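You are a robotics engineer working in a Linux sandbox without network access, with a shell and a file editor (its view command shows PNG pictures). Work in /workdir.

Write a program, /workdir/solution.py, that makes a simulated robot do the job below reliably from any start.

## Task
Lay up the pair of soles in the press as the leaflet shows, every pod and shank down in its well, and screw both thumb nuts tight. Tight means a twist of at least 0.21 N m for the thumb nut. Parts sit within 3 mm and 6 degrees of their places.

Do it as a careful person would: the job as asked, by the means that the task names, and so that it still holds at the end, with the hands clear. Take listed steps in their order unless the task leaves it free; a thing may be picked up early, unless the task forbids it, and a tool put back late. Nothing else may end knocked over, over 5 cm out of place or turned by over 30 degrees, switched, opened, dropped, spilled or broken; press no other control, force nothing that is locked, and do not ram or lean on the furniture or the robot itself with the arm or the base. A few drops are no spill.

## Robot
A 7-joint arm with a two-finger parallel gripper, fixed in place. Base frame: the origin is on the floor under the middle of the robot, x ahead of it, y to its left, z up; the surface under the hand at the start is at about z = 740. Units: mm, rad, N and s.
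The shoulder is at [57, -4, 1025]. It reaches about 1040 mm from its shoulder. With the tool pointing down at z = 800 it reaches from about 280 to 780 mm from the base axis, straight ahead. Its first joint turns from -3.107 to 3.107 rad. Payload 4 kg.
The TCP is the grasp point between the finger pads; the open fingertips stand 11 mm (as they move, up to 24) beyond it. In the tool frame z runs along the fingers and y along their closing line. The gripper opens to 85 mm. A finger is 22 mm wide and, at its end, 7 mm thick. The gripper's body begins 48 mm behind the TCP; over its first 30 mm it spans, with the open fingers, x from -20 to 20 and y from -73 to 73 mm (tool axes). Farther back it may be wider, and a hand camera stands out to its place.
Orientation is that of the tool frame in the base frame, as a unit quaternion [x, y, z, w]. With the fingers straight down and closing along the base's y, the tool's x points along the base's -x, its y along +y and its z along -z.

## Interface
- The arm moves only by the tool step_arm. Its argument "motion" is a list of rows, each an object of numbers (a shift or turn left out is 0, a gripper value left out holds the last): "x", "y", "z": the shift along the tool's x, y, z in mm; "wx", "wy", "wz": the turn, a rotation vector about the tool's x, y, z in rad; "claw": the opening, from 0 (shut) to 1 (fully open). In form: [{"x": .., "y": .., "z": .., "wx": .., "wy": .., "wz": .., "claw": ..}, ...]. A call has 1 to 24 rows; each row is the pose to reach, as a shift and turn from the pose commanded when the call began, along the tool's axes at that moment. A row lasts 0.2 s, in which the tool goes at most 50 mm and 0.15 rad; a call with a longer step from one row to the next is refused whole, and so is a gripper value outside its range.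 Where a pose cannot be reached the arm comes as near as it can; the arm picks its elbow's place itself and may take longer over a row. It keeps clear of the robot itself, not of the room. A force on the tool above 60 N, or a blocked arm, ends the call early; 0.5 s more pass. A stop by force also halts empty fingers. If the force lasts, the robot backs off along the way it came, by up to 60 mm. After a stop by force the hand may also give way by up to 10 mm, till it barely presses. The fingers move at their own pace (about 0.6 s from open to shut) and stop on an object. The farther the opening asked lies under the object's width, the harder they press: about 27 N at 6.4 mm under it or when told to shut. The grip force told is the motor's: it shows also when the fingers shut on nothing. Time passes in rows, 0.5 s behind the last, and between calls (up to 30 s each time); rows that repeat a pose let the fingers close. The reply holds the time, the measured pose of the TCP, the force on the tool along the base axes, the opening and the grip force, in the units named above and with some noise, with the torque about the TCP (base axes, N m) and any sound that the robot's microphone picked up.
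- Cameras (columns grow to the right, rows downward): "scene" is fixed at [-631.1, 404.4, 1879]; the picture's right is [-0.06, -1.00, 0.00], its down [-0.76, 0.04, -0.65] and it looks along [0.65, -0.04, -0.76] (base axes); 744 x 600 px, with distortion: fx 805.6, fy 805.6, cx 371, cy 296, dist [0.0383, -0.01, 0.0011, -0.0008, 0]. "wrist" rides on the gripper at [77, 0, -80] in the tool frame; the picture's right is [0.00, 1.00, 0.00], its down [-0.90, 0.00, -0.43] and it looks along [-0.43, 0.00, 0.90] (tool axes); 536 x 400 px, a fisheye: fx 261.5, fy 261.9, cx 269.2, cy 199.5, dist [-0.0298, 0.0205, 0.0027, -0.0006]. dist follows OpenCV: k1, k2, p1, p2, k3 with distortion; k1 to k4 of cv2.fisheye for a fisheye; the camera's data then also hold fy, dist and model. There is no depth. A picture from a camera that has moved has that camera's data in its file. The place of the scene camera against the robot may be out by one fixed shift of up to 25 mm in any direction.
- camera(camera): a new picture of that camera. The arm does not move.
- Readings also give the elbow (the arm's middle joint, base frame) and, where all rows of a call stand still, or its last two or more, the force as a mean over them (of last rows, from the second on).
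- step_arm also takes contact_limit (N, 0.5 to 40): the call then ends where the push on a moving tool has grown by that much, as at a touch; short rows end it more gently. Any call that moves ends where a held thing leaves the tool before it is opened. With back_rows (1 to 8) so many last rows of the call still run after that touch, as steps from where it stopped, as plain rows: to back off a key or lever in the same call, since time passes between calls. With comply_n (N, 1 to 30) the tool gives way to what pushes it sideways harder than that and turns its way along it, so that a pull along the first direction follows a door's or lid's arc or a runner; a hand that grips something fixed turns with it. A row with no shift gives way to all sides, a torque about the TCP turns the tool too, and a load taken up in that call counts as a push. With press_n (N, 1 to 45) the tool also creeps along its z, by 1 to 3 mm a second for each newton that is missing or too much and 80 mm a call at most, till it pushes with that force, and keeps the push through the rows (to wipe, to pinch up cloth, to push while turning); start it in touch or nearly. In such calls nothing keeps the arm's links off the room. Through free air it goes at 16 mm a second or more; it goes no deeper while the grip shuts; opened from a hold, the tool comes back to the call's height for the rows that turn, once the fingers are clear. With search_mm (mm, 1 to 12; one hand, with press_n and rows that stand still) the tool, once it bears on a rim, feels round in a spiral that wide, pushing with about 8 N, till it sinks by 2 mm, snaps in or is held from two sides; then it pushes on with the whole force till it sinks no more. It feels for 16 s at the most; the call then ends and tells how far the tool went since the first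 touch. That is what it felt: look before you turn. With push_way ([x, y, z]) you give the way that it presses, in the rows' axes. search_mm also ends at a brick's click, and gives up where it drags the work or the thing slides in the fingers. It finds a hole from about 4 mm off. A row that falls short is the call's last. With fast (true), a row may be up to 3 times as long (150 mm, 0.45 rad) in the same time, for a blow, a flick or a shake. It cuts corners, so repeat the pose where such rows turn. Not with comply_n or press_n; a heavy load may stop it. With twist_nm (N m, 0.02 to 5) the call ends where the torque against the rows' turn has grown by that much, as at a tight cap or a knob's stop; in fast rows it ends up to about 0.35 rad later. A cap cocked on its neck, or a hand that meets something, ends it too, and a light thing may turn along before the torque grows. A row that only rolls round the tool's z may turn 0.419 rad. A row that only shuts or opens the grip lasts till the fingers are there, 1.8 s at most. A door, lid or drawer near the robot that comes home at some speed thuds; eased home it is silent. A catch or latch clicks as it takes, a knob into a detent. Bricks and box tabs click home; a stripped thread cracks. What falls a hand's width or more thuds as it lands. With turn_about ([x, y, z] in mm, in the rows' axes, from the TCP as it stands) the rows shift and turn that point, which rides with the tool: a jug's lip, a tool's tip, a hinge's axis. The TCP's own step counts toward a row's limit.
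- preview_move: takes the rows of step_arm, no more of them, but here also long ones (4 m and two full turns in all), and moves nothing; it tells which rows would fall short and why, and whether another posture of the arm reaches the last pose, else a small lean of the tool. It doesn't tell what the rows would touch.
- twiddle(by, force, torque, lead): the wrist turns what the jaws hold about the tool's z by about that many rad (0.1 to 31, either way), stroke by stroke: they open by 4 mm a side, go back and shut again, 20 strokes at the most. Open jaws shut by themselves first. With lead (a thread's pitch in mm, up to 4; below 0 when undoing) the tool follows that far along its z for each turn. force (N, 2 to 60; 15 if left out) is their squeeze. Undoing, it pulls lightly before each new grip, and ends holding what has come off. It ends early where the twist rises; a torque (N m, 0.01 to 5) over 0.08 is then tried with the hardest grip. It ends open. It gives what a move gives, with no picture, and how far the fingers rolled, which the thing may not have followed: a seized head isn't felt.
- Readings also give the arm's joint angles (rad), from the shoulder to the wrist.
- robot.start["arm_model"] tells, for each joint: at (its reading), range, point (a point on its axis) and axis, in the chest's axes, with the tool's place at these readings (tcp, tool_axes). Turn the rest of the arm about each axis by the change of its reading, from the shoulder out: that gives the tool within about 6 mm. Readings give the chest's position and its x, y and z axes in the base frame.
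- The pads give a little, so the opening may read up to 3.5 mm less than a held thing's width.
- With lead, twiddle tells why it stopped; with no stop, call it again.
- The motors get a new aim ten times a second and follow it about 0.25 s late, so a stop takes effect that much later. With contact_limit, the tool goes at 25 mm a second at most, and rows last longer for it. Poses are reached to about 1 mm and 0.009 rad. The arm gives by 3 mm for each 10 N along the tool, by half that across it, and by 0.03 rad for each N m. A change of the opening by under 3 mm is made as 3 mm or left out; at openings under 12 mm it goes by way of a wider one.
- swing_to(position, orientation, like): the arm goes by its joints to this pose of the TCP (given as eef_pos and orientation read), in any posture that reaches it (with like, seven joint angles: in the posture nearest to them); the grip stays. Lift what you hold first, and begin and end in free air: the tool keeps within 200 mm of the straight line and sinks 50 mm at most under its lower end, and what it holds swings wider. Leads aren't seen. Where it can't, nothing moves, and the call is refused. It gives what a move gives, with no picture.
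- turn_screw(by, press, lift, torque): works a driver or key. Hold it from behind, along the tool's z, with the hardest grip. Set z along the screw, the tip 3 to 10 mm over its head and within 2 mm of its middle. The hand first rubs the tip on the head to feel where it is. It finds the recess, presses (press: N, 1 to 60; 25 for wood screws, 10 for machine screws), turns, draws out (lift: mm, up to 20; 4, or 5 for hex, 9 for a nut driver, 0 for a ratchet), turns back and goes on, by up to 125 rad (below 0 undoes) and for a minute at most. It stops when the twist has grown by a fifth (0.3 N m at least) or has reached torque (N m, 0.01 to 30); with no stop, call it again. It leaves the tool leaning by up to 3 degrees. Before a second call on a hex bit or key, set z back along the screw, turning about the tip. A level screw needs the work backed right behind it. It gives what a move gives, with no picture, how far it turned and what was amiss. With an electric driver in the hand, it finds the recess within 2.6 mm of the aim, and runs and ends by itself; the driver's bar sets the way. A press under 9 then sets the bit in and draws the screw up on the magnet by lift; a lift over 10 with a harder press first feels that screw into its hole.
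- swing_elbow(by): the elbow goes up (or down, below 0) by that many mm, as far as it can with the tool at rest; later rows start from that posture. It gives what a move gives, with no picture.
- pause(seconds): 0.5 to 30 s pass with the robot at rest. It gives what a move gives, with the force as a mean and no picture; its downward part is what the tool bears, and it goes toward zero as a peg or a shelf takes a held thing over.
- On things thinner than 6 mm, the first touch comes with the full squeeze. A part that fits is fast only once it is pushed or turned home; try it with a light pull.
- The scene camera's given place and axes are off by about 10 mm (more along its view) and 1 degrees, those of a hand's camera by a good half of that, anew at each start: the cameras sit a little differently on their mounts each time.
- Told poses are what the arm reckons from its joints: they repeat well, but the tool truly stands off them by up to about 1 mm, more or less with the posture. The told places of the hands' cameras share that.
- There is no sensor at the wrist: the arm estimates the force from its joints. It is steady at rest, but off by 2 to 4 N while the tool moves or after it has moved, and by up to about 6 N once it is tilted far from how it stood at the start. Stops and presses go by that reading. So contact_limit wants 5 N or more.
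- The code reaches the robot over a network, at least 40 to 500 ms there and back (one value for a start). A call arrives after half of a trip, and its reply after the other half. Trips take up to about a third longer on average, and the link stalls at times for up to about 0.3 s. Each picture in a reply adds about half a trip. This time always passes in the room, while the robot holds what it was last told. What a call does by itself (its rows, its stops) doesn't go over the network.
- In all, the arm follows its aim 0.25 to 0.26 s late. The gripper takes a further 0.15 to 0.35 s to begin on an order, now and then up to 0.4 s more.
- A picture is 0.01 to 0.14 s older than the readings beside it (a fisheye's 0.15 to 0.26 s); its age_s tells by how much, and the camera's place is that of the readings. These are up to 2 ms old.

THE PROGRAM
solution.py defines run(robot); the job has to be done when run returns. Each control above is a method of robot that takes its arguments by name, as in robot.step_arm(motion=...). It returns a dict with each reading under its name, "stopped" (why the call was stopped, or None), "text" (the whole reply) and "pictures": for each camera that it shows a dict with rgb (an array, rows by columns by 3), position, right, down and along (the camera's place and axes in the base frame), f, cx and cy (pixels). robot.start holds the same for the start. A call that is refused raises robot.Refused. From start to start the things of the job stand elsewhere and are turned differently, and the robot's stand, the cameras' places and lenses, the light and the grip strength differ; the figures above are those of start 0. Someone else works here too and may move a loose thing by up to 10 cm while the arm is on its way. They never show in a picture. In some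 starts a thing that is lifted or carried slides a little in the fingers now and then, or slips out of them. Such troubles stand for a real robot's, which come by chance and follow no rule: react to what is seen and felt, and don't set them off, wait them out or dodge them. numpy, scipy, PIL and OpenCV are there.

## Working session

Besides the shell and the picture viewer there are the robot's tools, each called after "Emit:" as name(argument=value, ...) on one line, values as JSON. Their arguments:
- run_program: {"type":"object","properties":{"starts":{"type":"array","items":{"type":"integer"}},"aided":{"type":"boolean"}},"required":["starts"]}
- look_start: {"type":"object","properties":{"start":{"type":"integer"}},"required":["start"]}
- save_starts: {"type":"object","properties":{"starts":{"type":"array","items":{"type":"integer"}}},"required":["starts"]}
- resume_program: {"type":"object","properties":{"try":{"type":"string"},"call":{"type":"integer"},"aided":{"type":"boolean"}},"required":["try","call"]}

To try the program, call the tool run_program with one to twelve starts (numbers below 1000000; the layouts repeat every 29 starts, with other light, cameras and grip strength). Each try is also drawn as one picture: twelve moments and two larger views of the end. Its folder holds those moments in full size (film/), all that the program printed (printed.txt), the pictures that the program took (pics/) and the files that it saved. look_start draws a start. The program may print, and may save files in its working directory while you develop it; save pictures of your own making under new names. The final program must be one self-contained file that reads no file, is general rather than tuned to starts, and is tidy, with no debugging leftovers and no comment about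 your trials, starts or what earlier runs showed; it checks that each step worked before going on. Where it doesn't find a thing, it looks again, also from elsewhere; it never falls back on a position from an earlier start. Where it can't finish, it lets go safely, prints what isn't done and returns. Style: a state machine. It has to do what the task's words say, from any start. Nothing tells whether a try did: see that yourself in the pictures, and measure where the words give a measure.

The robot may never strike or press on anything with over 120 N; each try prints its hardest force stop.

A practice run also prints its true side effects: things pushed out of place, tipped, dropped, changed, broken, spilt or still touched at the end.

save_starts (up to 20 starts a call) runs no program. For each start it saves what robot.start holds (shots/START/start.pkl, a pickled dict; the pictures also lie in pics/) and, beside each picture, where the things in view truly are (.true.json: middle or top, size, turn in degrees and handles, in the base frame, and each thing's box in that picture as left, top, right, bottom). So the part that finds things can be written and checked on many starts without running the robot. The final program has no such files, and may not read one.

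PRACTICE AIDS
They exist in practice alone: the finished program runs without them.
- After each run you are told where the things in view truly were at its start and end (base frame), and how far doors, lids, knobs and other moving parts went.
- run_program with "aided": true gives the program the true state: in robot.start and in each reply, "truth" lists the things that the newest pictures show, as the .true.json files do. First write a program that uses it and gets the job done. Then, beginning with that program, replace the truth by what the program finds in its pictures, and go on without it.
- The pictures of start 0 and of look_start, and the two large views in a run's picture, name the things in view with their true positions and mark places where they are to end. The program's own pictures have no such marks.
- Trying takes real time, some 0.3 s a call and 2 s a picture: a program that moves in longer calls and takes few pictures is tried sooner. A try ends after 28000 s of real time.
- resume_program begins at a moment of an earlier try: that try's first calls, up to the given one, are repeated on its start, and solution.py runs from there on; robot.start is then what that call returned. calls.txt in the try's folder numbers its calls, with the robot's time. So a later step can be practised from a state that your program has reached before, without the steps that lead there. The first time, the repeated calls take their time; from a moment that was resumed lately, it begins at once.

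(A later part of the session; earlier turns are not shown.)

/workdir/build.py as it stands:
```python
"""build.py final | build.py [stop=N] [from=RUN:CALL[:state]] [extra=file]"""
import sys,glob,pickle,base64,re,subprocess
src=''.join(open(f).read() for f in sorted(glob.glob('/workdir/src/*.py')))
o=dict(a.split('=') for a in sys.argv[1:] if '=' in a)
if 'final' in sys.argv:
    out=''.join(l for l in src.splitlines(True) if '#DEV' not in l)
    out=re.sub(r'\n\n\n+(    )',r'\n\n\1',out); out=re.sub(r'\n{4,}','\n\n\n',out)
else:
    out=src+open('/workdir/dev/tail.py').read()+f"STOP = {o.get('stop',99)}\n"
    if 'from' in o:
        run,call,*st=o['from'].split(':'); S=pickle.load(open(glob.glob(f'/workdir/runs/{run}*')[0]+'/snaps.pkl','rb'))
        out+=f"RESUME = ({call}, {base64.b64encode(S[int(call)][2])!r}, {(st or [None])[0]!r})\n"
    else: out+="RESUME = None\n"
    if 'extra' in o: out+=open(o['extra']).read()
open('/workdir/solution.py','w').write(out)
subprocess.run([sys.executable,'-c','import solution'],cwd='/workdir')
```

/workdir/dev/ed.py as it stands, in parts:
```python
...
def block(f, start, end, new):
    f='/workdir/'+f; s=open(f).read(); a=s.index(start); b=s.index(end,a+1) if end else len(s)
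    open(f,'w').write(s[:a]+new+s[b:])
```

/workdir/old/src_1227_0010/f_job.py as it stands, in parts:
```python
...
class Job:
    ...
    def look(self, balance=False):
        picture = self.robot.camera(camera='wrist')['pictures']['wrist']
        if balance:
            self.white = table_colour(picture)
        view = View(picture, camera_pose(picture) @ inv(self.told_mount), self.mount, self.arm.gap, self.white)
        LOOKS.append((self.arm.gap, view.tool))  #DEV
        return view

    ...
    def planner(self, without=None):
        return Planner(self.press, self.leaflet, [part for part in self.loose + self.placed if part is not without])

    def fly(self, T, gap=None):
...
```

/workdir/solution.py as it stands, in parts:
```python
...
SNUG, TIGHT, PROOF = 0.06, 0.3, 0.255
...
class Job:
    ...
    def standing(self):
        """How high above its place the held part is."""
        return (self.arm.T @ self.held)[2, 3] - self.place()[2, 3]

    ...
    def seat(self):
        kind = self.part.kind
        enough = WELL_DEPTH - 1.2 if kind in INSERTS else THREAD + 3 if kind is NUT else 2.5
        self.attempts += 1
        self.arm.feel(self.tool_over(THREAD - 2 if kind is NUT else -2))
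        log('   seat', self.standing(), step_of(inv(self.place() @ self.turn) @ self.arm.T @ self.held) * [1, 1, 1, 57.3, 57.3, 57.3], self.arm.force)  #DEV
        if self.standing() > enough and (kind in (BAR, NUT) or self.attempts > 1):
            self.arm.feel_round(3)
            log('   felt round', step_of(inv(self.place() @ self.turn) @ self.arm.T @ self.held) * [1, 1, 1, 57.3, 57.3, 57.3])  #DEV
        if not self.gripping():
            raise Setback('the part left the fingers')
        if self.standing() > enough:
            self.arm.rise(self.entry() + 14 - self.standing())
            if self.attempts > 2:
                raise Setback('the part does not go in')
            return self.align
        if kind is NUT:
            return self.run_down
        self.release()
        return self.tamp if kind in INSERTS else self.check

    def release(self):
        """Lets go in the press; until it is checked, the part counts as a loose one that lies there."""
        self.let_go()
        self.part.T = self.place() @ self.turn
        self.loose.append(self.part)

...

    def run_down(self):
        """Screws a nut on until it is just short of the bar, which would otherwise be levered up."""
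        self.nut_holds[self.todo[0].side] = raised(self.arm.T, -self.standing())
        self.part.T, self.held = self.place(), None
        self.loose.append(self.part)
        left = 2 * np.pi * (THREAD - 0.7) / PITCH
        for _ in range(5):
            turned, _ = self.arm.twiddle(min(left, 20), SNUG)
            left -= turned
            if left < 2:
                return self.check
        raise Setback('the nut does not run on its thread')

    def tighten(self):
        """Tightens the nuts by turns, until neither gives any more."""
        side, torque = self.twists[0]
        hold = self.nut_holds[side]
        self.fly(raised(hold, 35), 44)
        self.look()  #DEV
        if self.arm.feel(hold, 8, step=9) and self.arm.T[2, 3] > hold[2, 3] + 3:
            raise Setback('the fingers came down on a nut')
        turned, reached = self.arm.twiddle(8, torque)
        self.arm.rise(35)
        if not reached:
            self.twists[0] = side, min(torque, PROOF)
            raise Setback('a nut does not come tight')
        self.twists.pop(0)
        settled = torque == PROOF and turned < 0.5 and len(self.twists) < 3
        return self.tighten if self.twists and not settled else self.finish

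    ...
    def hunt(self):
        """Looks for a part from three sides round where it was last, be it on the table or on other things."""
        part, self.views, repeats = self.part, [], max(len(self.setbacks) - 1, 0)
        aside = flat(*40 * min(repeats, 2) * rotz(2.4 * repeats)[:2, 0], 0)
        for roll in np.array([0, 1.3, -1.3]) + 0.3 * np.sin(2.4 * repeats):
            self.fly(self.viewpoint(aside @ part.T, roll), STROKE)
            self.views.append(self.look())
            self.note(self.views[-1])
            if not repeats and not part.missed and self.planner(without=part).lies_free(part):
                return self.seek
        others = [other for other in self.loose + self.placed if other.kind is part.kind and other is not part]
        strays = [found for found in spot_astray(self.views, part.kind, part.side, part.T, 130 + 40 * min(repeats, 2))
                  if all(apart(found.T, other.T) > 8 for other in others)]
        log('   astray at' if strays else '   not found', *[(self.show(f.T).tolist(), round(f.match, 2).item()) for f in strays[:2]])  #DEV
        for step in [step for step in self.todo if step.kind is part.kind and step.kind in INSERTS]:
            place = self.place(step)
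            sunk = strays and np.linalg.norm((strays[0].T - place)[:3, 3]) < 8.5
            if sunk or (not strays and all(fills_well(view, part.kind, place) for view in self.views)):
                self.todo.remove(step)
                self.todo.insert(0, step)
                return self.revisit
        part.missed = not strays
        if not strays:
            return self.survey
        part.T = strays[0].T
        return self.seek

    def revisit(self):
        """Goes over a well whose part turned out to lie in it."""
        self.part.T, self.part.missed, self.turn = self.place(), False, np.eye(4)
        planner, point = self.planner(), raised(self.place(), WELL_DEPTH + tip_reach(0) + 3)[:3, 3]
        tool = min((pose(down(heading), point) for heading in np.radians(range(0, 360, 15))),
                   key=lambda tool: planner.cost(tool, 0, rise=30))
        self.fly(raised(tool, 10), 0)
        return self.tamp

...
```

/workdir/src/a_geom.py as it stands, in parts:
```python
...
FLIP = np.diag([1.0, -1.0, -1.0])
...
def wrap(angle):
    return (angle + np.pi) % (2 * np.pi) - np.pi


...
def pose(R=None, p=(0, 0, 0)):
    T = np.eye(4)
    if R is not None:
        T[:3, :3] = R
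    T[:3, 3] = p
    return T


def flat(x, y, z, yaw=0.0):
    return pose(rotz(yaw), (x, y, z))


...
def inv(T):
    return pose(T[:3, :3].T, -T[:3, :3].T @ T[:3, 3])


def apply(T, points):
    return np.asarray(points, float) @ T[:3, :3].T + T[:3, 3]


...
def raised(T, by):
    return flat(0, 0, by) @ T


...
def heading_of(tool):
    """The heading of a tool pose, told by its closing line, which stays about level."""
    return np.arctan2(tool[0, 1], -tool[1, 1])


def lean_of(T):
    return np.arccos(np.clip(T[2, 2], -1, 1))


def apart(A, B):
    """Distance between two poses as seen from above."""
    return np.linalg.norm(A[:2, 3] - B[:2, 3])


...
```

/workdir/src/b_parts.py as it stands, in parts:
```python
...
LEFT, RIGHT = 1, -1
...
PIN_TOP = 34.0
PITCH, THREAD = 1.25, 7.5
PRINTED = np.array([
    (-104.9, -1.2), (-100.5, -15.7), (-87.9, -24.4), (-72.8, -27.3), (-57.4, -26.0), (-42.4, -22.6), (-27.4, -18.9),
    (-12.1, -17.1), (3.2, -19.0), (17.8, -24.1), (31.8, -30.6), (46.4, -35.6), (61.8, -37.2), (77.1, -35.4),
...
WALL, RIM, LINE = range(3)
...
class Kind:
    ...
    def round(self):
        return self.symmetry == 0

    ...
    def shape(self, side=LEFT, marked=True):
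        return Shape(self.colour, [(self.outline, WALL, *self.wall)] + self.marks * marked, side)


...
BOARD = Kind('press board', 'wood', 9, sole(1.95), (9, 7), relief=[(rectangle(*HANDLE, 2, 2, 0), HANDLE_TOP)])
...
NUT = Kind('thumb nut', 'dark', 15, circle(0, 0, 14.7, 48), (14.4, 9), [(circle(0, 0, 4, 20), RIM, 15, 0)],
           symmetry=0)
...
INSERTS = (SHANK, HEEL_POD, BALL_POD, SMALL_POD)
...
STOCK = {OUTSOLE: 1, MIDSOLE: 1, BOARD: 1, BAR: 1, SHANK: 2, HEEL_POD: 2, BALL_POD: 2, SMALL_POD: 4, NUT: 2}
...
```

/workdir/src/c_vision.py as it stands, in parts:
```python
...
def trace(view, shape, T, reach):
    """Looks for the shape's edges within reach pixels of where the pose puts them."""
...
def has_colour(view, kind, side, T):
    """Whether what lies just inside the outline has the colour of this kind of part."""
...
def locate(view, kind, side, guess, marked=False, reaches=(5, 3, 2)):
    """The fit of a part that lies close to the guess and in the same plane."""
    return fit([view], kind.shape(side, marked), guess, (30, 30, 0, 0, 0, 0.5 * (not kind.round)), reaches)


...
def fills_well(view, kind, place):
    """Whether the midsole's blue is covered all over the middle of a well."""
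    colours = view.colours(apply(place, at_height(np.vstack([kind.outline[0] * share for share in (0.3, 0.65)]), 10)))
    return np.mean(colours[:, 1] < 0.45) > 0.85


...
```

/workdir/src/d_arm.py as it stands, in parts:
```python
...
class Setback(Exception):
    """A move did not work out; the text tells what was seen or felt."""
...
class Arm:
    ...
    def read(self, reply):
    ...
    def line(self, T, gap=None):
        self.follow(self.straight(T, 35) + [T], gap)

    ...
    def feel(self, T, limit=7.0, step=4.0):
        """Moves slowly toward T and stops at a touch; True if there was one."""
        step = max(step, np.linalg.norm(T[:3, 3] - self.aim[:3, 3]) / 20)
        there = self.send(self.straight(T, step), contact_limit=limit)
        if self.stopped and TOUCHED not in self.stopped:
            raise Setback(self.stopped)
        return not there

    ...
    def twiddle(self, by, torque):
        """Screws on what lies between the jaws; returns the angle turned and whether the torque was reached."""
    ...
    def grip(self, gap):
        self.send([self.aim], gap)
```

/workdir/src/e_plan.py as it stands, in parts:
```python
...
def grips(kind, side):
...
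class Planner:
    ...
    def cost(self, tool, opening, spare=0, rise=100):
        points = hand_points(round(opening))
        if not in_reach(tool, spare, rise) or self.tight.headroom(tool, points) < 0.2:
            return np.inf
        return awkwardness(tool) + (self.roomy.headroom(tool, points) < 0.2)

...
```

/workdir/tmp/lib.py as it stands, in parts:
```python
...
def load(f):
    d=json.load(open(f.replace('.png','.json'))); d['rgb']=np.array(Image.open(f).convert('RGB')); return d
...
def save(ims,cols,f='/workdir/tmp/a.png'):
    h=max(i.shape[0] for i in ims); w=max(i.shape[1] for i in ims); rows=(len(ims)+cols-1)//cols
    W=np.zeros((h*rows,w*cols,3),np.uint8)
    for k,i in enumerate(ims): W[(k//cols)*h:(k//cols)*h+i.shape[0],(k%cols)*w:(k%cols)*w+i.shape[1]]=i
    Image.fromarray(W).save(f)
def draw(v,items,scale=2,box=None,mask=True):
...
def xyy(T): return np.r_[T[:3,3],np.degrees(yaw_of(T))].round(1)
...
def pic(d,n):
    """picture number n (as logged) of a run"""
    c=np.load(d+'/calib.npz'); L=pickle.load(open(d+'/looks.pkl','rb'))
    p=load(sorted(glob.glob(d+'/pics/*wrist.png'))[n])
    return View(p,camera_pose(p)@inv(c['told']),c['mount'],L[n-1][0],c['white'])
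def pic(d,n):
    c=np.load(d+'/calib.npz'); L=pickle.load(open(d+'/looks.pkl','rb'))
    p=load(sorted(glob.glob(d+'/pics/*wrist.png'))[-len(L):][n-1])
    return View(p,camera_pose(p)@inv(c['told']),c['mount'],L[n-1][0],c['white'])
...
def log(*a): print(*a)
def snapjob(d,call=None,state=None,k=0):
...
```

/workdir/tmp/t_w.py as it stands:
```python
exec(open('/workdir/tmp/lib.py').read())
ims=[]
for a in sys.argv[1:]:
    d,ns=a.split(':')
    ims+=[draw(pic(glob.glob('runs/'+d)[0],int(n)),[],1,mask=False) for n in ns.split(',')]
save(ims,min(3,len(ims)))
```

```bash
cd /workdir && cat > tmp/t22.py <<'E'
exec(open('/workdir/tmp/lib.py').read())
for d in sorted(glob.glob('runs/029*')+glob.glob('runs/028*')):
    S=pickle.load(open(d+'/snaps.pkl','rb')); cs=sorted(S); out=[]
    for a,b in zip(cs,cs[1:]):
        if S[a][0]=='run_down':
            ja,jb=snapjob(d,a),snapjob(d,b); out.append(np.round([wrap(heading_of(jb.arm.T)-heading_of(ja.arm.T)),ja.arm.joints[6],jb.arm.joints[6],*inv(ja.held)[:3,3],*ja.held[:2,3],np.degrees(lean_of(jb.arm.T@pose(FLIP)))],1).tolist())
    print(d[5:],out)
E
python tmp/t22.py; cat dev/ed.py; cat dev/drop.py; tail -30 runs/029_start52/log.txt | cut -c1-200
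```

```text
028_start30 [[-2.7, -0.3, -2.5, 0.5, 0.3, 31.0, -0.6, 0.3, 0.3], [-2.8, -0.2, -2.5, 0.6, 0.4, 29.9, -0.6, 0.3, 0.9]]
028_start36 [[-2.8, -0.3, -2.5, 1.1, 0.3, 30.2, -1.2, 0.2, 0.7], [-2.8, 0.0, -2.3, 0.8, 0.2, 30.3, -0.8, 0.2, 0.5]]
028_start37 [[-2.7, -0.3, -2.5, 0.5, 0.1, 30.2, -0.4, 0.1, 0.8], [-2.7, -0.2, -2.5, -0.1, 0.1, 30.1, 0.1, 0.2, 0.7]]
028_start38 []
028_start39 [[-2.8, -0.3, -2.4, 0.2, 0.0, 30.1, -0.2, 0.0, 0.3], [-2.7, -0.1, -2.3, -0.3, -0.0, 31.1, 0.2, -0.1, 1.1]]
028_start40 [[-2.7, -0.4, -2.4, 0.7, 0.4, 29.9, -0.8, 0.5, 0.9], [-1.7, -0.0, -1.5, 0.5, 0.5, 30.3, -0.6, 0.6, 2.6]]
028_start41 [[-2.8, -0.3, -2.4, -0.2, 0.4, 30.2, 0.1, 0.4, 0.3], [-2.8, -0.1, -2.4, 0.7, 0.5, 30.0, -0.7, 0.4, 0.4]]
028_start43 [[-2.8, -0.3, -2.5, 1.0, 0.3, 30.7, -1.3, 0.3, 0.8], [-2.8, 0.1, -2.3, -0.1, 0.3, 30.1, 0.1, 0.2, 0.3]]
028_start44 [[-2.8, -0.4, -2.5, -0.1, 0.1, 30.1, -0.1, 0.1, 1.2], [-1.7, -0.1, -1.6, 0.1, 0.0, 30.0, -0.3, -0.0, 0.9]]
028_start45 [[-2.7, 0.0, -2.3, 0.9, 0.2, 30.2, -1.1, 0.1, 2.2], [-2.8, 0.0, -2.4, 0.3, 0.2, 30.0, -0.4, 0.2, 0.7]]
028_start47 [[-2.8, -0.0, -2.4, -0.6, 0.6, 29.9, 0.6, 0.5, 0.6], [-2.8, -0.0, -2.3, 0.1, 0.6, 29.6, -0.0, 0.6, 0.3]]
028_start48 [[-2.8, -0.4, -2.4, 0.4, -0.0, 30.4, -0.5, -0.2, 1.5], [-2.8, -0.0, -2.3, 0.3, -0.1, 30.2, -0.2, -0.1, 0.8]]
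029_start33 [[-2.8, -0.4, -2.4, -0.1, 0.3, 30.4, -0.0, 0.4, 0.3], [-2.8, -0.0, -2.3, -0.4, 0.3, 30.9, 0.4, 0.4, 0.5]]
029_start49 [[-2.8, -0.2, -2.5, 0.1, 0.5, 30.6, -0.2, 0.5, 0.9], [-2.8, 0.1, -2.3, -0.3, 0.3, 30.3, 0.3, 0.4, 0.5]]
029_start50 [[-2.8, -0.2, -2.4, -0.2, 0.1, 30.3, 0.2, 0.1, 0.1], [-2.7, -0.0, -2.2, 0.5, 0.1, 29.9, -0.5, 0.1, 1.2]]
029_start52 []
029_start53 [[2.7, -0.1, -3.0, -0.4, 0.3, 30.2, 0.2, 0.3, 1.5], [-2.8, 0.2, -2.3, -0.8, 0.4, 30.0, 0.3, 0.3, 1.2]]
029_start55 [[-0.3, -0.2, -0.4, 0.4, 0.2, 30.6, -0.5, 0.1, 0.6]]
029_start57 [[0.4, 0.0, 0.2, -0.4, 0.0, 30.3, 0.4, 0.1, 1.1], [-2.8, 0.1, -2.4, 0.7, 0.0, 30.5, -0.5, 0.1, 0.7]]
029_start67 [[-2.8, 0.0, -2.5, 1.1, 0.3, 30.9, -1.1, 0.3, 0.3], [-2.7, -0.1, -2.5, 0.8, 0.2, 30.1, -0.7, 0.2, 0.9]]
def sub(f, *pairs):
    f='/workdir/'+f; s=open(f).read()
    for a,b in zip(pairs[::2],pairs[1::2]):
        assert s.count(a)==1, (s.count(a), a)
        s=s.replace(a,b)
    open(f,'w').write(s)
def block(f, start, end, new):
    f='/workdir/'+f; s=open(f).read(); a=s.index(start); b=s.index(end,a+1) if end else len(s)
    open(f,'w').write(s[:a]+new+s[b:])

# ---- practice only: let go of each carried part once, somewhere on its way
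DROP_KINDS = None
_carry, _dropped, _rng = Job.carry, set(), []
def carry(self):
    if not _rng: _rng.append(np.random.default_rng(int(self.press[0, 3] * 1000) + SEED))
    key = len(self.placed)
    if key in _dropped or (DROP_KINDS and self.part.kind not in DROP_KINDS): return _carry(self)
    _dropped.add(key)
    arm = self.arm
    def follow(poses, gap=None):
        del arm.follow
        k = int(len(poses) * _rng[0].uniform(0.25, 0.97))
        if k > 4: arm.follow(poses[:k - 4])
        rows = poses[max(k - 4, 0):k + 1]
        out = [dict(zip(('x', 'y', 'z', 'wx', 'wy', 'wz'), step_of(inv(arm.aim) @ T).tolist())) for T in rows]
        out[1]['claw'] = min((self.grip.width + 14) / STROKE, 1)
        arm.settle(arm.robot.step_arm(motion=out))
        raise Setback('DROP %d/%d' % (k, len(poses)))
    arm.follow = follow
    return _carry(self)
Job.carry = carry
SEED = 0
PATIENCE = 5
STOP = 17
 43    shut 53.6 35.3 moved [-0.24  0.54  2.79] 0.79 1. [-0.53 -0.97] J [ 0.78 -0.14]
 43    goal cost 0.04 0.
 44    in hand [-0.01  0.04 -0.07] [0.05 0.05 0.05] 0.79 1.
 44    seat 0.23 [-0.27 -0.14  0.23  0.1  -0.02  0.02] [ 1.9 -0.7 -0.8]
 45    lies [-0.21  0.33  0.    0.18] 1. 0.96
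 45 == shank (left) [-158.5 -379.6  -12.     0.     0.    65.3] r 440.1
 47    confirm [-159.  -380.3  -12.     0.     0.    65.3] ([-159.7, -380.2, -12.0, 0.0, 0.0, 65.0], 1.0)
 48    shut 18. 28.6 moved [-0.1   0.24  0.41] 0.7 1. [-0.16  0.28] J [ 0.92 -0.41]
 48    goal cost 0.1 180.
 49    in hand [ 0.21 -0.07  0.01] [ 0.    0.09 -0.19] 0.7 1.
 49    midsole [ 0.1 55.4 -0. ] [ 0.4 55.5  0. ] 0.63 0.94
 49    seat 5.53 [ 0.46 -0.04  5.53 -0.24  0.06 -0.22] [-1.2 -1.3  0.4]
 49    tamp -1.14
 50 !! setback in seek the hand cannot get at it
 53    astray at ([-137.3, 63.3, -12.0, 0.0, 0.0, 81.9], 1.0) ([-137.3, 63.3, -12.0, 0.0, 0.0, 81.9], 1.0)
 53 !! setback in seek the hand cannot get at it
 56    astray at ([-137.2, 63.2, -12.0, 0.0, 0.0, 81.9], 0.99) ([-137.2, 63.2, -12.0, 0.0, 0.0, 81.9], 0.99)
 56 !! setback in seek the hand cannot get at it
 59    astray at ([-137.4, 63.3, -12.0, 0.0, 0.0, 81.9], 1.0) ([-137.4, 63.3, -12.0, 0.0, 0.0, 82.0], 1.0)
 59 !! setback in seek the hand cannot get at it
 62    astray at ([-137.1, 63.5, -12.0, 0.0, 0.0, 82.0], 0.99) ([-137.1, 63.5, -12.0, 0.0, 0.0, 82.0], 0.99)
 62 !! setback in seek the hand cannot get at it
 65    astray at ([-137.6, 63.3, -12.0, 0.0, 0.0, 81.9], 1.0) ([-137.6, 63.3, -12.0, 0.0, 0.0, 81.9], 1.0)
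 65 !! setback in seek the hand cannot get at it
 68    astray at ([-137.1, 63.4, -12.0, 0.0, 0.0, 82.0], 0.99) ([-137.1, 63.4, -12.0, 0.0, 0.0, 82.0], 0.99)
 68 !! setback in seek the hand cannot get at it
 71    astray at ([-137.1, 63.7, -12.0, 0.0, 0.0, 81.9], 0.99) ([-137.1, 63.6, -12.0, 0.0, 0.0, 81.9], 0.99)
 71 !! setback in seek the hand cannot get at it
 74    astray at ([-137.5, 63.2, -12.0, 0.0, 0.0, 81.9], 1.0) ([-137.5, 63.2, -12.0, 0.0, 0.0, 81.9], 1.0)
 74 !! setback in seek the hand cannot get at it
```

```bash
cd /workdir && python - <<'E'
from dev.ed import *
sub('src/f_job.py',
"""        if kind is NUT:
            return self.run_down
        self.release()
""",
"""        if kind is NUT:
            self.nut_holds[self.todo[0].side] = raised(self.arm.T, -self.standing())
            self.part.T, self.held = raised(self.place(), THREAD), None
            self.loose.append(self.part)
            return self.run_down
        self.release()
""")
block('src/f_job.py','    def run_down(self):','    def tighten(self):','''    def run_down(self):
        """Screws a nut on until it is just short of the bar, which would otherwise be levered up."""
        nut, hold = self.part, self.nut_holds[self.todo[0].side]
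        for turn in range(8):
            height = nut.T[2, 3] - self.place()[2, 3]
            if height < 1.1:
                return self.check
            if turn:
                self.arm.line(pose(self.arm.aim[:3, :3], raised(hold, height)[:3, 3]))
            turned, _ = self.arm.twiddle(min((height - 0.7) / LEAD, 12), SNUG)
            nut.T = raised(nut.T, -turned * LEAD)
        raise Setback('the nut does not run on its thread')

    def reach_nut(self, hold):
        self.fly(raised(hold, 35), 44)
        self.look()  #DEV
        if self.arm.feel(hold, 8, step=9) and self.arm.T[2, 3] > hold[2, 3] + 3:
            raise Setback('the fingers came down on a nut')

''')
sub('src/f_job.py',
"""        hold = self.nut_holds[side]
        self.fly(raised(hold, 35), 44)
        self.look()  #DEV
        if self.arm.feel(hold, 8, step=9) and self.arm.T[2, 3] > hold[2, 3] + 3:
            raise Setback('the fingers came down on a nut')
        turned""","""        self.reach_nut(self.nut_holds[side])
        turned""",
"""        for step in [step for step in self.todo if step.kind is part.kind and step.kind in INSERTS]:
            place = self.place(step)
            sunk = strays and np.linalg.norm((strays[0].T - place)[:3, 3]) < 8.5
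            if sunk or (not strays and all(fills_well(view, part.kind, place) for view in self.views)):
                self.todo.remove(step)
                self.todo.insert(0, step)
                return self.revisit
        part.missed = not strays
        if not strays:
            return self.survey
        part.T = strays[0].T
        return self.seek
""",
"""        part.T, part.missed = strays[0].T if strays else part.T, not strays
        for step in self.todo:
            if step.kind is part.kind and self.went_in(part, self.place(step)):
                self.todo.remove(step)
                self.todo.insert(0, step)
                part.missed, self.turn = False, np.eye(4)
                return self.remount if part.kind is NUT else self.revisit
        return self.seek if strays else self.survey

    def went_in(self, part, place):
        \"\"\"Whether a part that was hunted for sits in this well or on this stud.\"\"\"
        if part.kind is NUT:
            return not part.missed and apart(part.T, place) < 9 and part.T[2, 3] > place[2, 3] - 5
        if part.kind in INSERTS and part.missed:
            return all(fills_well(view, part.kind, place) for view in self.views)
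        return part.kind in INSERTS and np.linalg.norm((part.T - place)[:3, 3]) < 8.5

    def remount(self):
        \"\"\"Takes up screwing a nut that turned out to sit on its stud.\"\"\"
        height = np.clip(self.part.T[2, 3] - self.place()[2, 3], 0, THREAD)
        self.part.T, planner = raised(self.place(), height), self.planner()
        holds = [self.place() @ grip.T for grip in grips(NUT, LEFT) if grip.final]
        hold = self.nut_holds[self.todo[0].side] = min(holds, key=lambda tool: planner.cost(tool, 44, rise=30))
        self.reach_nut(raised(hold, height))
        return self.run_down
""",
"""        self.part.T, self.part.missed, self.turn = self.place(), False, np.eye(4)
        planner, point""","""        self.part.T = self.place()
        planner, point""")
sub('src/b_parts.py',"PITCH, THREAD = 1.25, 7.5\n","PITCH, THREAD = 1.25, 7.5\nLEAD = PITCH / (2 * np.pi)\n")
E
python build.py; python tmp/t_w.py 029_start52:50,53,56 029_start57:109,114 029_start50:103
```

```text
(no output)
```

View /workdir/tmp/a.png

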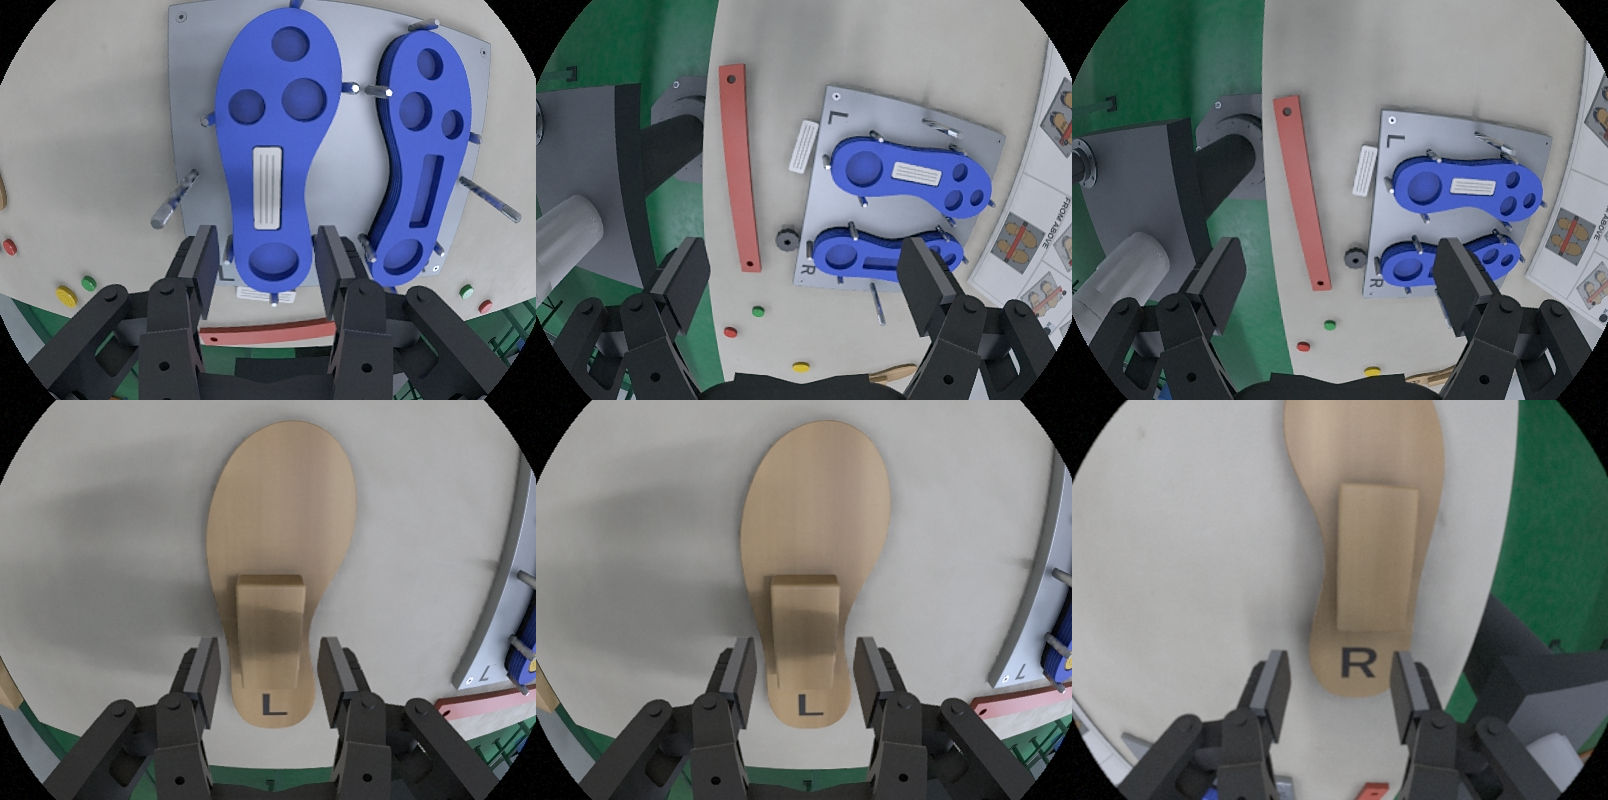

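```bash
cd /workdir && grep -n -A14 "== press board" runs/029_start57/log.txt | cut -c1-200 | head -70;  grep -n -A8 "== press board (right" runs/029_start50/log.txt | cut -c1-200 | head -30; grep -h "confirm" runs/02[89]*/log.txt | awk '{print $NF}' | tr -d ')' | sort -n | awk '{a[NR]=$1} END {for (i=1;i<=40;i++) printf "%s ", a[i]; print NR}'
```

```text
141: 99 == press board (left) [ 44.  417.7 -12.    0.    0.    0.9] r 819.46
142-101    confirm [ 44.1 418.1 -12.    0.    0.    0.7] ([44.3, 418.0, -12.0, 0.0, 0.0, 0.6], 0.71)
143-102    shut 34. 28.4 moved [-0.39 -0.44  0.12] 0.46 1. [ 0.16 -1.62] J [ 0.9  -0.83]
144-102    set down at [-55.2 305.  -12.    0.    0.    0.6]
145-102    stopped: stopped in row 10: the held thing left the tool; the commanded pose is now the measured one force [1.1 1.  0.8] z 791.5
146-102    off by [ 33.12 -46.66  29.72   0.01  -0.    -0.  ] 
147-102    stopped: stopped in row 10: the held thing left the tool; the commanded pose is now the measured one force [1.1 1.  0.8] z 791.5
148-102 !! setback in set_down stopped in row 10: the held thing left the tool; the commanded pose is now the measured one
149-102    lost at [-12.2 352.4   3.8   0.3   0.1   0.9] 23.1
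150-103    stage with [-0.61  0.35  0.  ] 33. True
151:103 == press board (left) [ -0.3 364.5 -12.    0.    0.    3.3] r 751.73
152-105    confirm [ -0.2 364.2 -12.    0.    0.    3. ] ([-0.2, 364.3, -12.0, 0.0, 0.0, 3.1], 0.83)
153-106    shut 34. 28.4 moved [-0.37  0.21  0.03] 0.49 0.98 [ 0.53 -1.48] J [ 0.87 -0.67]
154-106    set down at [-55.2 305.  -12.    0.    0.    3.1]
155-107    in hand [-0.27  0.12 -0.05] [-0.01 -0.32 -0.11] 0.49 0.98
156:107 == press board (left) [-55.2 305.  -12.    0.    0.    3.1] r 672.01
157-109    confirm [-53.1 305.2 -12.    0.    0.    2.9] None
158-109 !! setback in pick the part is not under the hand
159-112    astray at ([-53.8, 305.1, -12.0, 0.0, 0.0, 2.9], 0.85) ([-53.8, 305.1, -12.0, 0.0, 0.0, 2.9], 0.85)
160:112 == press board (left) [-53.8 305.1 -12.    0.    0.    2.9] r 673.22
161-114    confirm [-53.2 304.9 -12.    0.    0.    2.7] None
162-114 !! setback in pick the part is not under the hand
163-117    astray at ([-53.4, 304.9, -12.0, 0.0, 0.0, 2.9], 0.92) ([-53.4, 304.9, -12.0, 0.0, 0.0, 2.9], 0.92)
164:117 == press board (left) [-53.4 304.9 -12.    0.    0.    2.9] r 673.4
165-119    confirm [-53.6 304.9 -12.    0.    0.    2.6] ([-53.2, 305.0, -12.0, 0.0, 0.0, 2.5], 0.81)
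166-120    shut 34. 28.2 moved [-0.16  0.    0.16] 0.65 0.95 [-0.18 -1.43] J [ 1.2 -0.5]
167-120    goal cost 0.08 0.
168-121    in hand [-0.14  0.1   0.08] [-0.01 -0.06  0.01] 0.65 0.95
169-121    seat -0.05 [ 0.39  0.   -0.05  0.01 -0.18 -0.16] [-1.2 -1.1  0.9]
170-122    lies [-0.04 -0.18  0.    0.26] 0.96 0.71
171-122    stage with [0.01 0.17 0.  ] 33. True
172:122 == press board (right) [  37.3 -471.8  -12.     0.     0.   -30.8] r 734.91
173-124    confirm [  38.7 -471.8  -12.     0.     0.   -31.2] ([38.4, -471.4, -12.0, 0.0, 0.0, -31.0], 0.88)
174-125    shut 34. 28.7 moved [-0.45  0.16 -0.04] 0.65 0.94 [0.65 0.42] J [1.04 0.15]
175-125    set down at [  -3.5 -444.9  -12.     0.     0.   -31. ]
176-126    in hand [ 0.09  0.02 -0.09] [-0.01  0.12  0.01] 0.66 0.97
177:126 == press board (right) [  -3.5 -444.9  -12.     0.     0.   -31. ] r 686.
178-128    confirm [  -2.7 -445.3  -12.     0.     0.   -31.1] ([-3.1, -445.4, -12.0, 0.0, 0.0, -31.1], 0.89)
179-129    shut 34. 28.6 moved [ 0.3  -0.3  -0.07] 0.63 0.93 [-0.26 -0.88] J [1.25 0.13]
180-129    goal cost 0.02 0.
181-130    in hand [-0.03 -0.04 -0.11] [-0.01  0.12 -0.01] 0.63 0.92
182-130    seat 0. [ 0.14  0.21  0.   -0.13  0.08  0.17] [-0.6 -1.1  2.6]
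183-131    lies [-0.18  0.03  0.    0.13] 0.93 0.82
184-131 == bar [-165.9    4.9  -12.     0.     0.    86.6] r 440.19
185-133    confirm [-166.3    5.7  -12.     0.     0.    86.4] ([-166.4, 5.6, -12.0, 0.0, 0.0, 86.4], 0.99)
186-134    shut 27.9 28.6 moved [ 0.32  0.07 -0.  ] 0.73 1. [-0.82 -0.61] J [0.57 1.07]
187-134    goal cost 0.41 0.
188-135    in hand [ 0.51  0.04 -0.07] [ 0.    0.07 -0.03] 0.73 1.
189-135    seat 0.1 [ 0.24 -0.54  0.1  -0.06  0.01  0.  ] [-1.6 -1.9  2.4]
190-136    lies [-1.5  -0.11  0.   -0.05] 1. 0.96
191-136 == thumb nut (left) [-233.2  186.8  -12.     0.     0.     0.1] r 458.74
142: 97 == press board (right) [  43.4 -493.3  -12.     0.     0.  -100.7] r 599.13
143- 99    confirm [  43.4 -493.3  -12.     0.     0.  -100.7] ([43.2, -493.2, -12.0, 0.0, 0.0, -100.7], 0.87)
144-100    shut 34. 26.5 moved [-0.13 -0.72 -0.09] 0.65 0.92 [ 0.01 -0.49] J [ 0.94 -1.05]
145-100    goal cost 0.06 0.
146-100    stopped: stopped in row 19: the held thing left the tool; the commanded pose is now the measured one force [ 0.2  1.8 -0.1] z 805.0
147-100    off by [54.98 70.95 11.96 -0.    0.    0.49] 
148-100    stopped: stopped in row 19: the held thing left the tool; the commanded pose is now the measured one force [ 0.2  1.8 -0.1] z 805.0
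149-100 !! setback in carry stopped in row 19: the held thing left the tool; the commanded pose is now the measured one
150-100    lost at [-163.9 -287.8   16.7    0.    -0.3  -66.8] 25.2
--
153:101 == press board (right) [-157.8 -346.3  -12.     0.     0.   -85.9] r 350.
154-103    confirm [-158.4 -346.7  -12.     0.     0.   -86. ] None
155-103 !! setback in pick the part is not under the hand
156-106    astray at ([-170.3, -396.9, -12.0, 0.0, 0.0, -86.6], 0.9) ([-170.3, -396.9, -12.0, 0.0, 0.0, -86.6], 0.9)
157:106 == press board (right) [-170.3 -396.9  -12.     0.     0.   -86.6] r 371.89
158-108    confirm [-170.5 -397.2  -12.     0.     0.   -86.8] ([-170.5, -397.1, -12.0, 0.0, 0.0, -86.6], 0.88)
159-109    shut 34. 26.9 moved [ 0.35 -0.36 -0.14] 0.65 0.97 [-0.42 -0.7 ] J [ 0.43 -0.55]
160-109    goal cost 0.06 0.
161-110    in hand [0.27 0.09 0.35] [ 0.03  1.2  -0.08] 0.66 0.77
162-110    seat 0.71 [ 0.22  0.02  0.71 -0.1   0.43  0.05] [2.5 2.9 0.5]
163-111    lies [-0.87 -0.01  0.   -0.01] 0.97 0.87
164-111 == bar [-204.2    4.2  -12.     0.     0.    82.8] r 283.91
165-113    confirm [-205.3    4.1  -12.     0.     0.    82.7] ([-205.3, 4.1, -12.0, 0.0, 0.0, 82.7], 1.0)
None None None None None None None None None None None 0.56 0.58 0.6 0.6 0.62 0.65 0.67 0.69 0.7 0.71 0.71 0.71 0.71 0.72 0.72 0.73 0.74 0.75 0.75 0.75 0.75 0.76 0.76 0.76 0.77 0.79 0.79 0.79 0.8 457
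```

```bash
cd /workdir && cat > tmp/t23.py <<'E'
exec(open('/workdir/tmp/lib.py').read())
d='runs/029_start57'; ims=[]
c=np.load(d+'/calib.npz')
for n,(x,y,a) in ((109,(-53.1,305.2,2.9)),(119,(-53.6,304.9,2.6))):
    v=pic(d,n); T=c['press']@flat(x,y,-12,np.radians(a))
    f=locate(v,BOARD,LEFT,T,True,(7,4,2.5,2)); print(f.seen,f.match,xyy(inv(T)@f.T),has_colour(v,BOARD,LEFT,f.T))
    e=trace(v,BOARD.shape(LEFT),f.T,3); print(np.where(e.found,e.shift,np.nan).round(1)[e.seen])
    ims.append(draw(v,[(BOARD.shape(LEFT),f.T)],3,(130,0,400,350)))
save(ims,2)
E
python tmp/t23.py
```

```text
0.9916666666666667 0.7310924369747899 [-0.4 -0.4  0.  -0.3] True
[-0.1 -0.1 -0.2 -0.2 -0.2 -0.3 -0.2 -0.3 -0.3 -0.3 -0.3 -0.3  0.1 -0.2  0.1 -0.2 -0.2 -1.5 -0.5 -0.3 -0.3  0.5 -0.2  0.2 -0.4 -0.6 -0.9 -0.8 -0.9 -0.9 -0.8 -1.2 -0.8 -1.  -1.4 -0.6 -0.7 -0.9 -1.
 -1.3 -1.4 -0.9 -1.1 -1.3 -1.2 -1.1 -2.5 -2.6 -1.2 -1.2 -1.9 -1.7 -2.1 -2.  -1.  -1.1 -0.6 -0.3 -0.1  0.1  0.2 -1.6 -1.8 -1.5 -1.2 -0.7 -0.4 -0.3 -0.5 -0.6 -0.6 -0.7 -0.7 -0.9 -0.8 -1.  -0.9 -0.6
 -0.7 -0.9 -0.7 -0.8 -0.9 -0.7 -0.8 -0.9 -1.1  0.4 -0.8 -0.1  0.4 -1.3 -1.  -0.6 -0.5 -0.5 -0.6 -0.3 -0.1 -1.8 -1.6 -1.5 -1.4 -1.4 -1.2 -0.5  0.  -0.3 -0.7 -0.8 -0.8 -0.8 -0.4 -0.2 -0.2 -0.5 -0.3
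 -0.3 -0.1]
1.0 0.8 [ 0.4  0.   0.  -0.1] True
[ 0.1  0.1  0.1  0.   0.1  0.   0.   0.  -0.1  0.   0.  -0.2 -0.1 -0.3 -0.5 -0.5 -0.  -0.1 -0.3  0.7 -0.5  0.1 -0.3 -0.3 -0.2  0.1 -0.1 -0.6 -0.9 -0.7 -0.5 -0.8 -1.1 -0.5 -0.7 -1.3 -0.8 -1.  -1.1
 -0.8 -1.1 -1.4 -1.9 -0.9 -2.  -1.7 -2.2 -1.3 -1.3 -2.3 -2.3 -2.  -2.2 -1.2 -1.2 -0.7 -1.  -0.7 -0.3  0.3  0.5  0.4  0.4 -1.4  0.5 -0.6 -0.3 -0.1 -0.  -0.  -0.2 -0.2 -0.2 -0.4 -0.7 -0.5 -0.4 -0.2
 -0.1 -0.3 -0.3 -0.7 -0.8 -0.8 -0.6 -0.2 -0.6  0.2  0.1 -0.  -0.1  0.1 -1.  -0.7 -0.6 -0.5 -0.3 -0.5 -0.8  0.4 -0.5 -1.6 -1.7 -1.7 -1.6 -1.4 -1.4 -0.2 -0.1 -0.8 -0.9 -0.8 -0.5 -0.4 -0.1  0.  -0.
 -0.2 -0.  -0. ]
```

View /workdir/tmp/a.png

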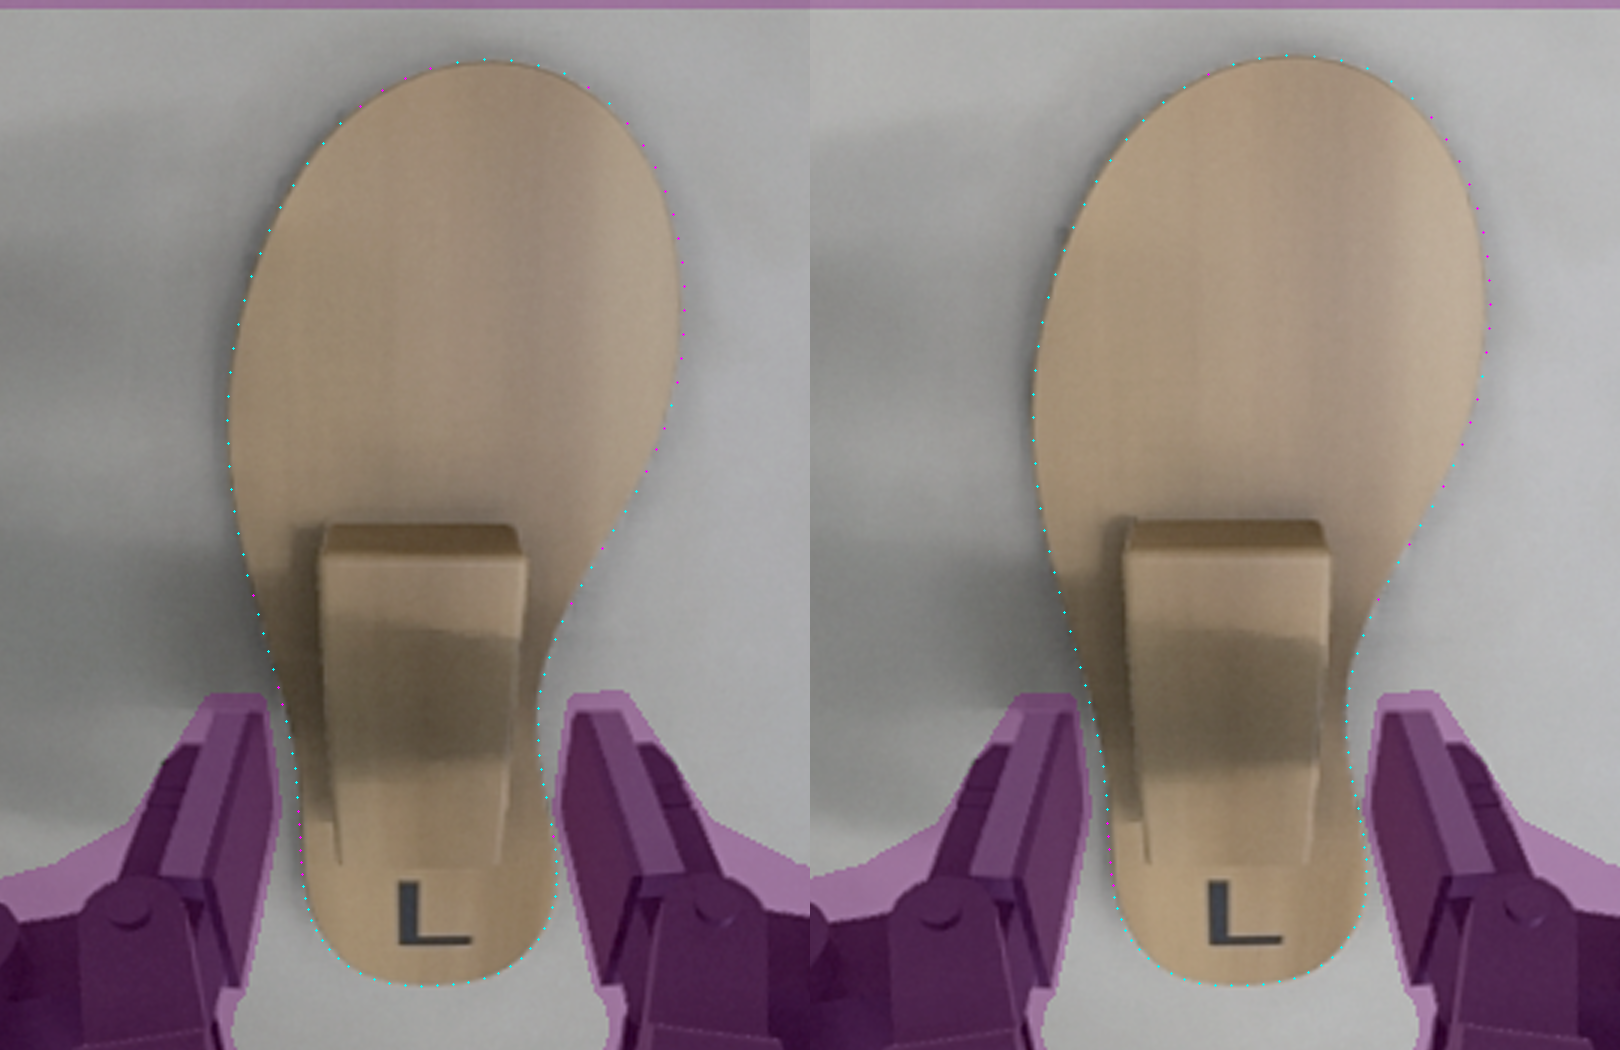

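```bash
cd /workdir && cat > tmp/t24.py <<'E'
exec(open('/workdir/tmp/lib.py').read())
import re,collections
R=collections.defaultdict(list)
for d in sorted(glob.glob('runs/029*')+glob.glob('runs/028*')):
    c=np.load(d+'/calib.npz'); kind=None
    for l in open(d+'/log.txt'):
        m=re.match(r'\s*(\d+) == (.*?)( \((left|right)\))? \[',l)
        if m: kind=next(k for k in STOCK if k.name==m[2]); side=RIGHT if m[4]=='right' and kind.sided else LEFT
        m=re.match(r'\s*(\d+)\s+confirm \[(.*?)\]',l)
        if m:
            x=np.array(m[2].split(),float)
            if abs(x[2]+12)>.5 or abs(x[3])+abs(x[4])>0.5: continue
            v=pic(d,int(m[1])); T=c['press']@flat(x[0],x[1],-12,np.radians(x[5]))
            f=locate(v,kind,side,T,True,(7,4,2.5,2))
            sh=kind.shape(side); e=trace(v,sh,f.T,3); ok=e.found&(sh.sort==WALL)
            mm=np.linalg.norm(apply(inv(v.T)@f.T,e.points),axis=1)/261
            R[kind.name].append((np.median((e.shift*mm)[ok]) if ok.any() else np.nan,f.match,f.seen,has_colour(v,kind,side,f.T)))
            if f.match<0.75 or 'None' in l: print(d,m[1],kind.name,round(f.match,2),round(f.seen,2),xyy(inv(T)@f.T),'None' in l)
for k,r in R.items():
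    r=np.array(r,float); print(k,len(r),'bias',np.nanpercentile(r[:,0],[5,50,95]),'match',np.percentile(r[:,1],[0,5,50]),'col',r[:,3].mean())
E
python tmp/t24.py
```

```text
runs/028_start30 102 press board 0.71 1.0 [-0.5 -0.1  0.  -0.2] False
runs/028_start40 134 thumb nut 0.74 1.0 [-0.4 -0.5  0.  -0. ] False
runs/028_start43 87 press board 0.65 0.78 [-0.5 -0.3  0.   0.2] False
runs/028_start43 100 press board 0.74 0.78 [0.1 0.4 0.  0.2] False
runs/028_start48 19 outsole 0.71 0.91 [ 2.1 -0.2  0.   0.5] False
runs/028_start48 44 yellow heel pod 0.0 1.0 [ 0.  0.  0. -0.] True
runs/029_start33 14 outsole 0.01 1.0 [5.1 1.8 0.  4.7] True
runs/029_start49 124 thumb nut 0.71 1.0 [ 0.3 -0.3  0.   0. ] False
runs/029_start50 103 press board 0.01 0.93 [-0.   0.6  0.  -0.5] True
runs/029_start53 54 yellow heel pod 0.11 1.0 [2.2 2.8 0.  0. ] True
runs/029_start55 19 outsole 0.58 1.0 [-0.9 -0.8  0.  -0.2] True
runs/029_start55 22 outsole 0.65 1.0 [-0.9 -0.2  0.   0.2] True
runs/029_start55 30 outsole 0.61 1.0 [-0.8 -0.6  0.   0.1] True
runs/029_start55 83 green small pod 0.0 1.0 [0. 0. 0. 0.] True
runs/029_start55 114 press board 0.69 0.78 [-1.  -1.   0.  -0.3] False
runs/029_start57 101 press board 0.72 0.9 [ 0.2 -0.1  0.  -0.1] False
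runs/029_start57 109 press board 0.73 0.99 [-0.4 -0.4  0.  -0.3] True
runs/029_start57 114 press board 0.67 1.0 [ 0.  -0.5  0.  -0.5] True
runs/029_start67 14 outsole 0.04 0.95 [-7.  -1.   0.  -3.4] True
outsole 50 bias [-0.375 -0.173 -0.008] match [0.008 0.595 0.923] col 0.96
midsole 44 bias [-0.466 -0.31  -0.153] match [0.795 0.86  0.985] col 1.0
shank 41 bias [-0.2   -0.054  0.043] match [0.811 0.986 1.   ] col 1.0
yellow heel pod 42 bias [-0.192 -0.074  0.048] match [0.    0.86  0.968] col 0.9523809523809523
red ball pod 44 bias [-0.135 -0.043  0.028] match [0.798 0.917 1.   ] col 1.0
green small pod 102 bias [-0.105 -0.01   0.05 ] match [0.    0.871 1.   ] col 0.9901960784313726
press board 68 bias [-0.319 -0.144 -0.001] match [0.009 0.695 0.857] col 0.9852941176470589
bar 18 bias [-0.164 -0.081  0.015] match [0.948 0.974 1.   ] col 1.0
thumb nut 36 bias [0.14  0.236 0.33 ] match [0.706 0.746 0.912] col 1.0
```

```bash
cd /workdir && for a in "028_start48 44" "029_start53 54" "029_start55 83"; do set -- $a; grep -B3 -A7 "^ *$2    confirm" runs/$1/log.txt | cut -c1-170; echo; done; grep missed runs/029_start53/log.txt | head; python tmp/t_w.py 029_start53:22,53,54
```

```text
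 41    seat 5.91 [ 0.2  -0.39  5.91  0.27  0.01 -0.08] [-1.9 -1.  -0.7]
 41    tamp -0.84
 42 == yellow heel pod (left) [-207.7  237.3  -12.     0.     0.    -0. ] r 402.08
 44    confirm [-207.3  236.2  -12.     0.     0.    -0. ] None
 44 !! setback in pick the part is not under the hand
 45    missed yellow heel pod [-207.3  236.2  -12.     0.     0.    -0. ]
 45    new yellow heel pod [-188.3  302.5  -12.     0.     0.    -0. ] 1. 1
 45 == yellow heel pod (left) [-188.3  302.5  -12.     0.     0.    -0. ] r 462.89
 47    confirm [-187.9  302.2  -12.     0.     0.    -0. ] ([-188.0, 302.3, -12.0, 0.0, 0.0, -0.0], 0.93)
 48    shut 37.7 24.9 moved [-0.18  0.04  0.  ] 0.89 0.92 [-0.65 -0.92] J [ 0.87 -0.83]
 48    goal cost 0.24 60.

 51    seat 5.59 [-0.12 -0.1   5.59  0.04 -0.06 -0.09] [ 0.1 -1.   2.6]
 51    tamp -1.14
 52 == yellow heel pod (left) [-216.2  308.3  -12.     0.     0.     0.1] r 411.47
 54    confirm [-216.2  308.3  -12.     0.     0.     0.1] None
 54 !! setback in pick the part is not under the hand
 55    missed yellow heel pod [-216.2  308.3  -12.     0.     0.     0.1]
 56    missed yellow heel pod [-216.2  308.3  -12.     0.     0.     0.1]
 57    missed yellow heel pod [-216.2  308.3  -12.     0.     0.     0.1]
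 57    new yellow heel pod [-213.9  237.   -12.     0.     0.     0.1] 0.83 1
 57 == yellow heel pod (left) [-213.9  237.   -12.     0.     0.     0.1] r 363.64
 59    confirm [-213.9  237.   -12.     0.     0.     0.1] ([-213.3, 236.9, -12.0, 0.0, 0.0, 0.1], 0.98)

 80    tamp -1.84
 81 == green small pod (left) [-193.   120.6  -12.     0.     0.   -44.9] r 336.6
 82    missed green small pod [-253.7  219.5  -12.     0.     0.   -44.9]
 83    confirm [-190.3  118.4  -12.     0.     0.   -44.9] None
 83 !! setback in pick the part is not under the hand
 84    missed green small pod [-190.3  118.4  -12.     0.     0.   -44.9]
 84    new green small pod [-156.   168.1  -12.     0.     0.   -44.9] 1. 1
 84 == green small pod (left) [-156.   168.1  -12.     0.     0.   -44.9] r 388.24
 86    confirm [-155.7  166.5  -12.     0.     0.   -44.9] ([-155.5, 165.8, -12.0, 0.0, 0.0, -44.9], 1.0)
 87    shut 20.8 18.1 moved [ 0.65 -0.36  0.  ] 0.85 0.78 [0.21 1.72] J [ 0.66 -0.71]
 87    goal cost 0.27 -45.

 55    missed yellow heel pod [-216.2  308.3  -12.     0.     0.     0.1]
 56    missed yellow heel pod [-216.2  308.3  -12.     0.     0.     0.1]
 57    missed yellow heel pod [-216.2  308.3  -12.     0.     0.     0.1]
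```

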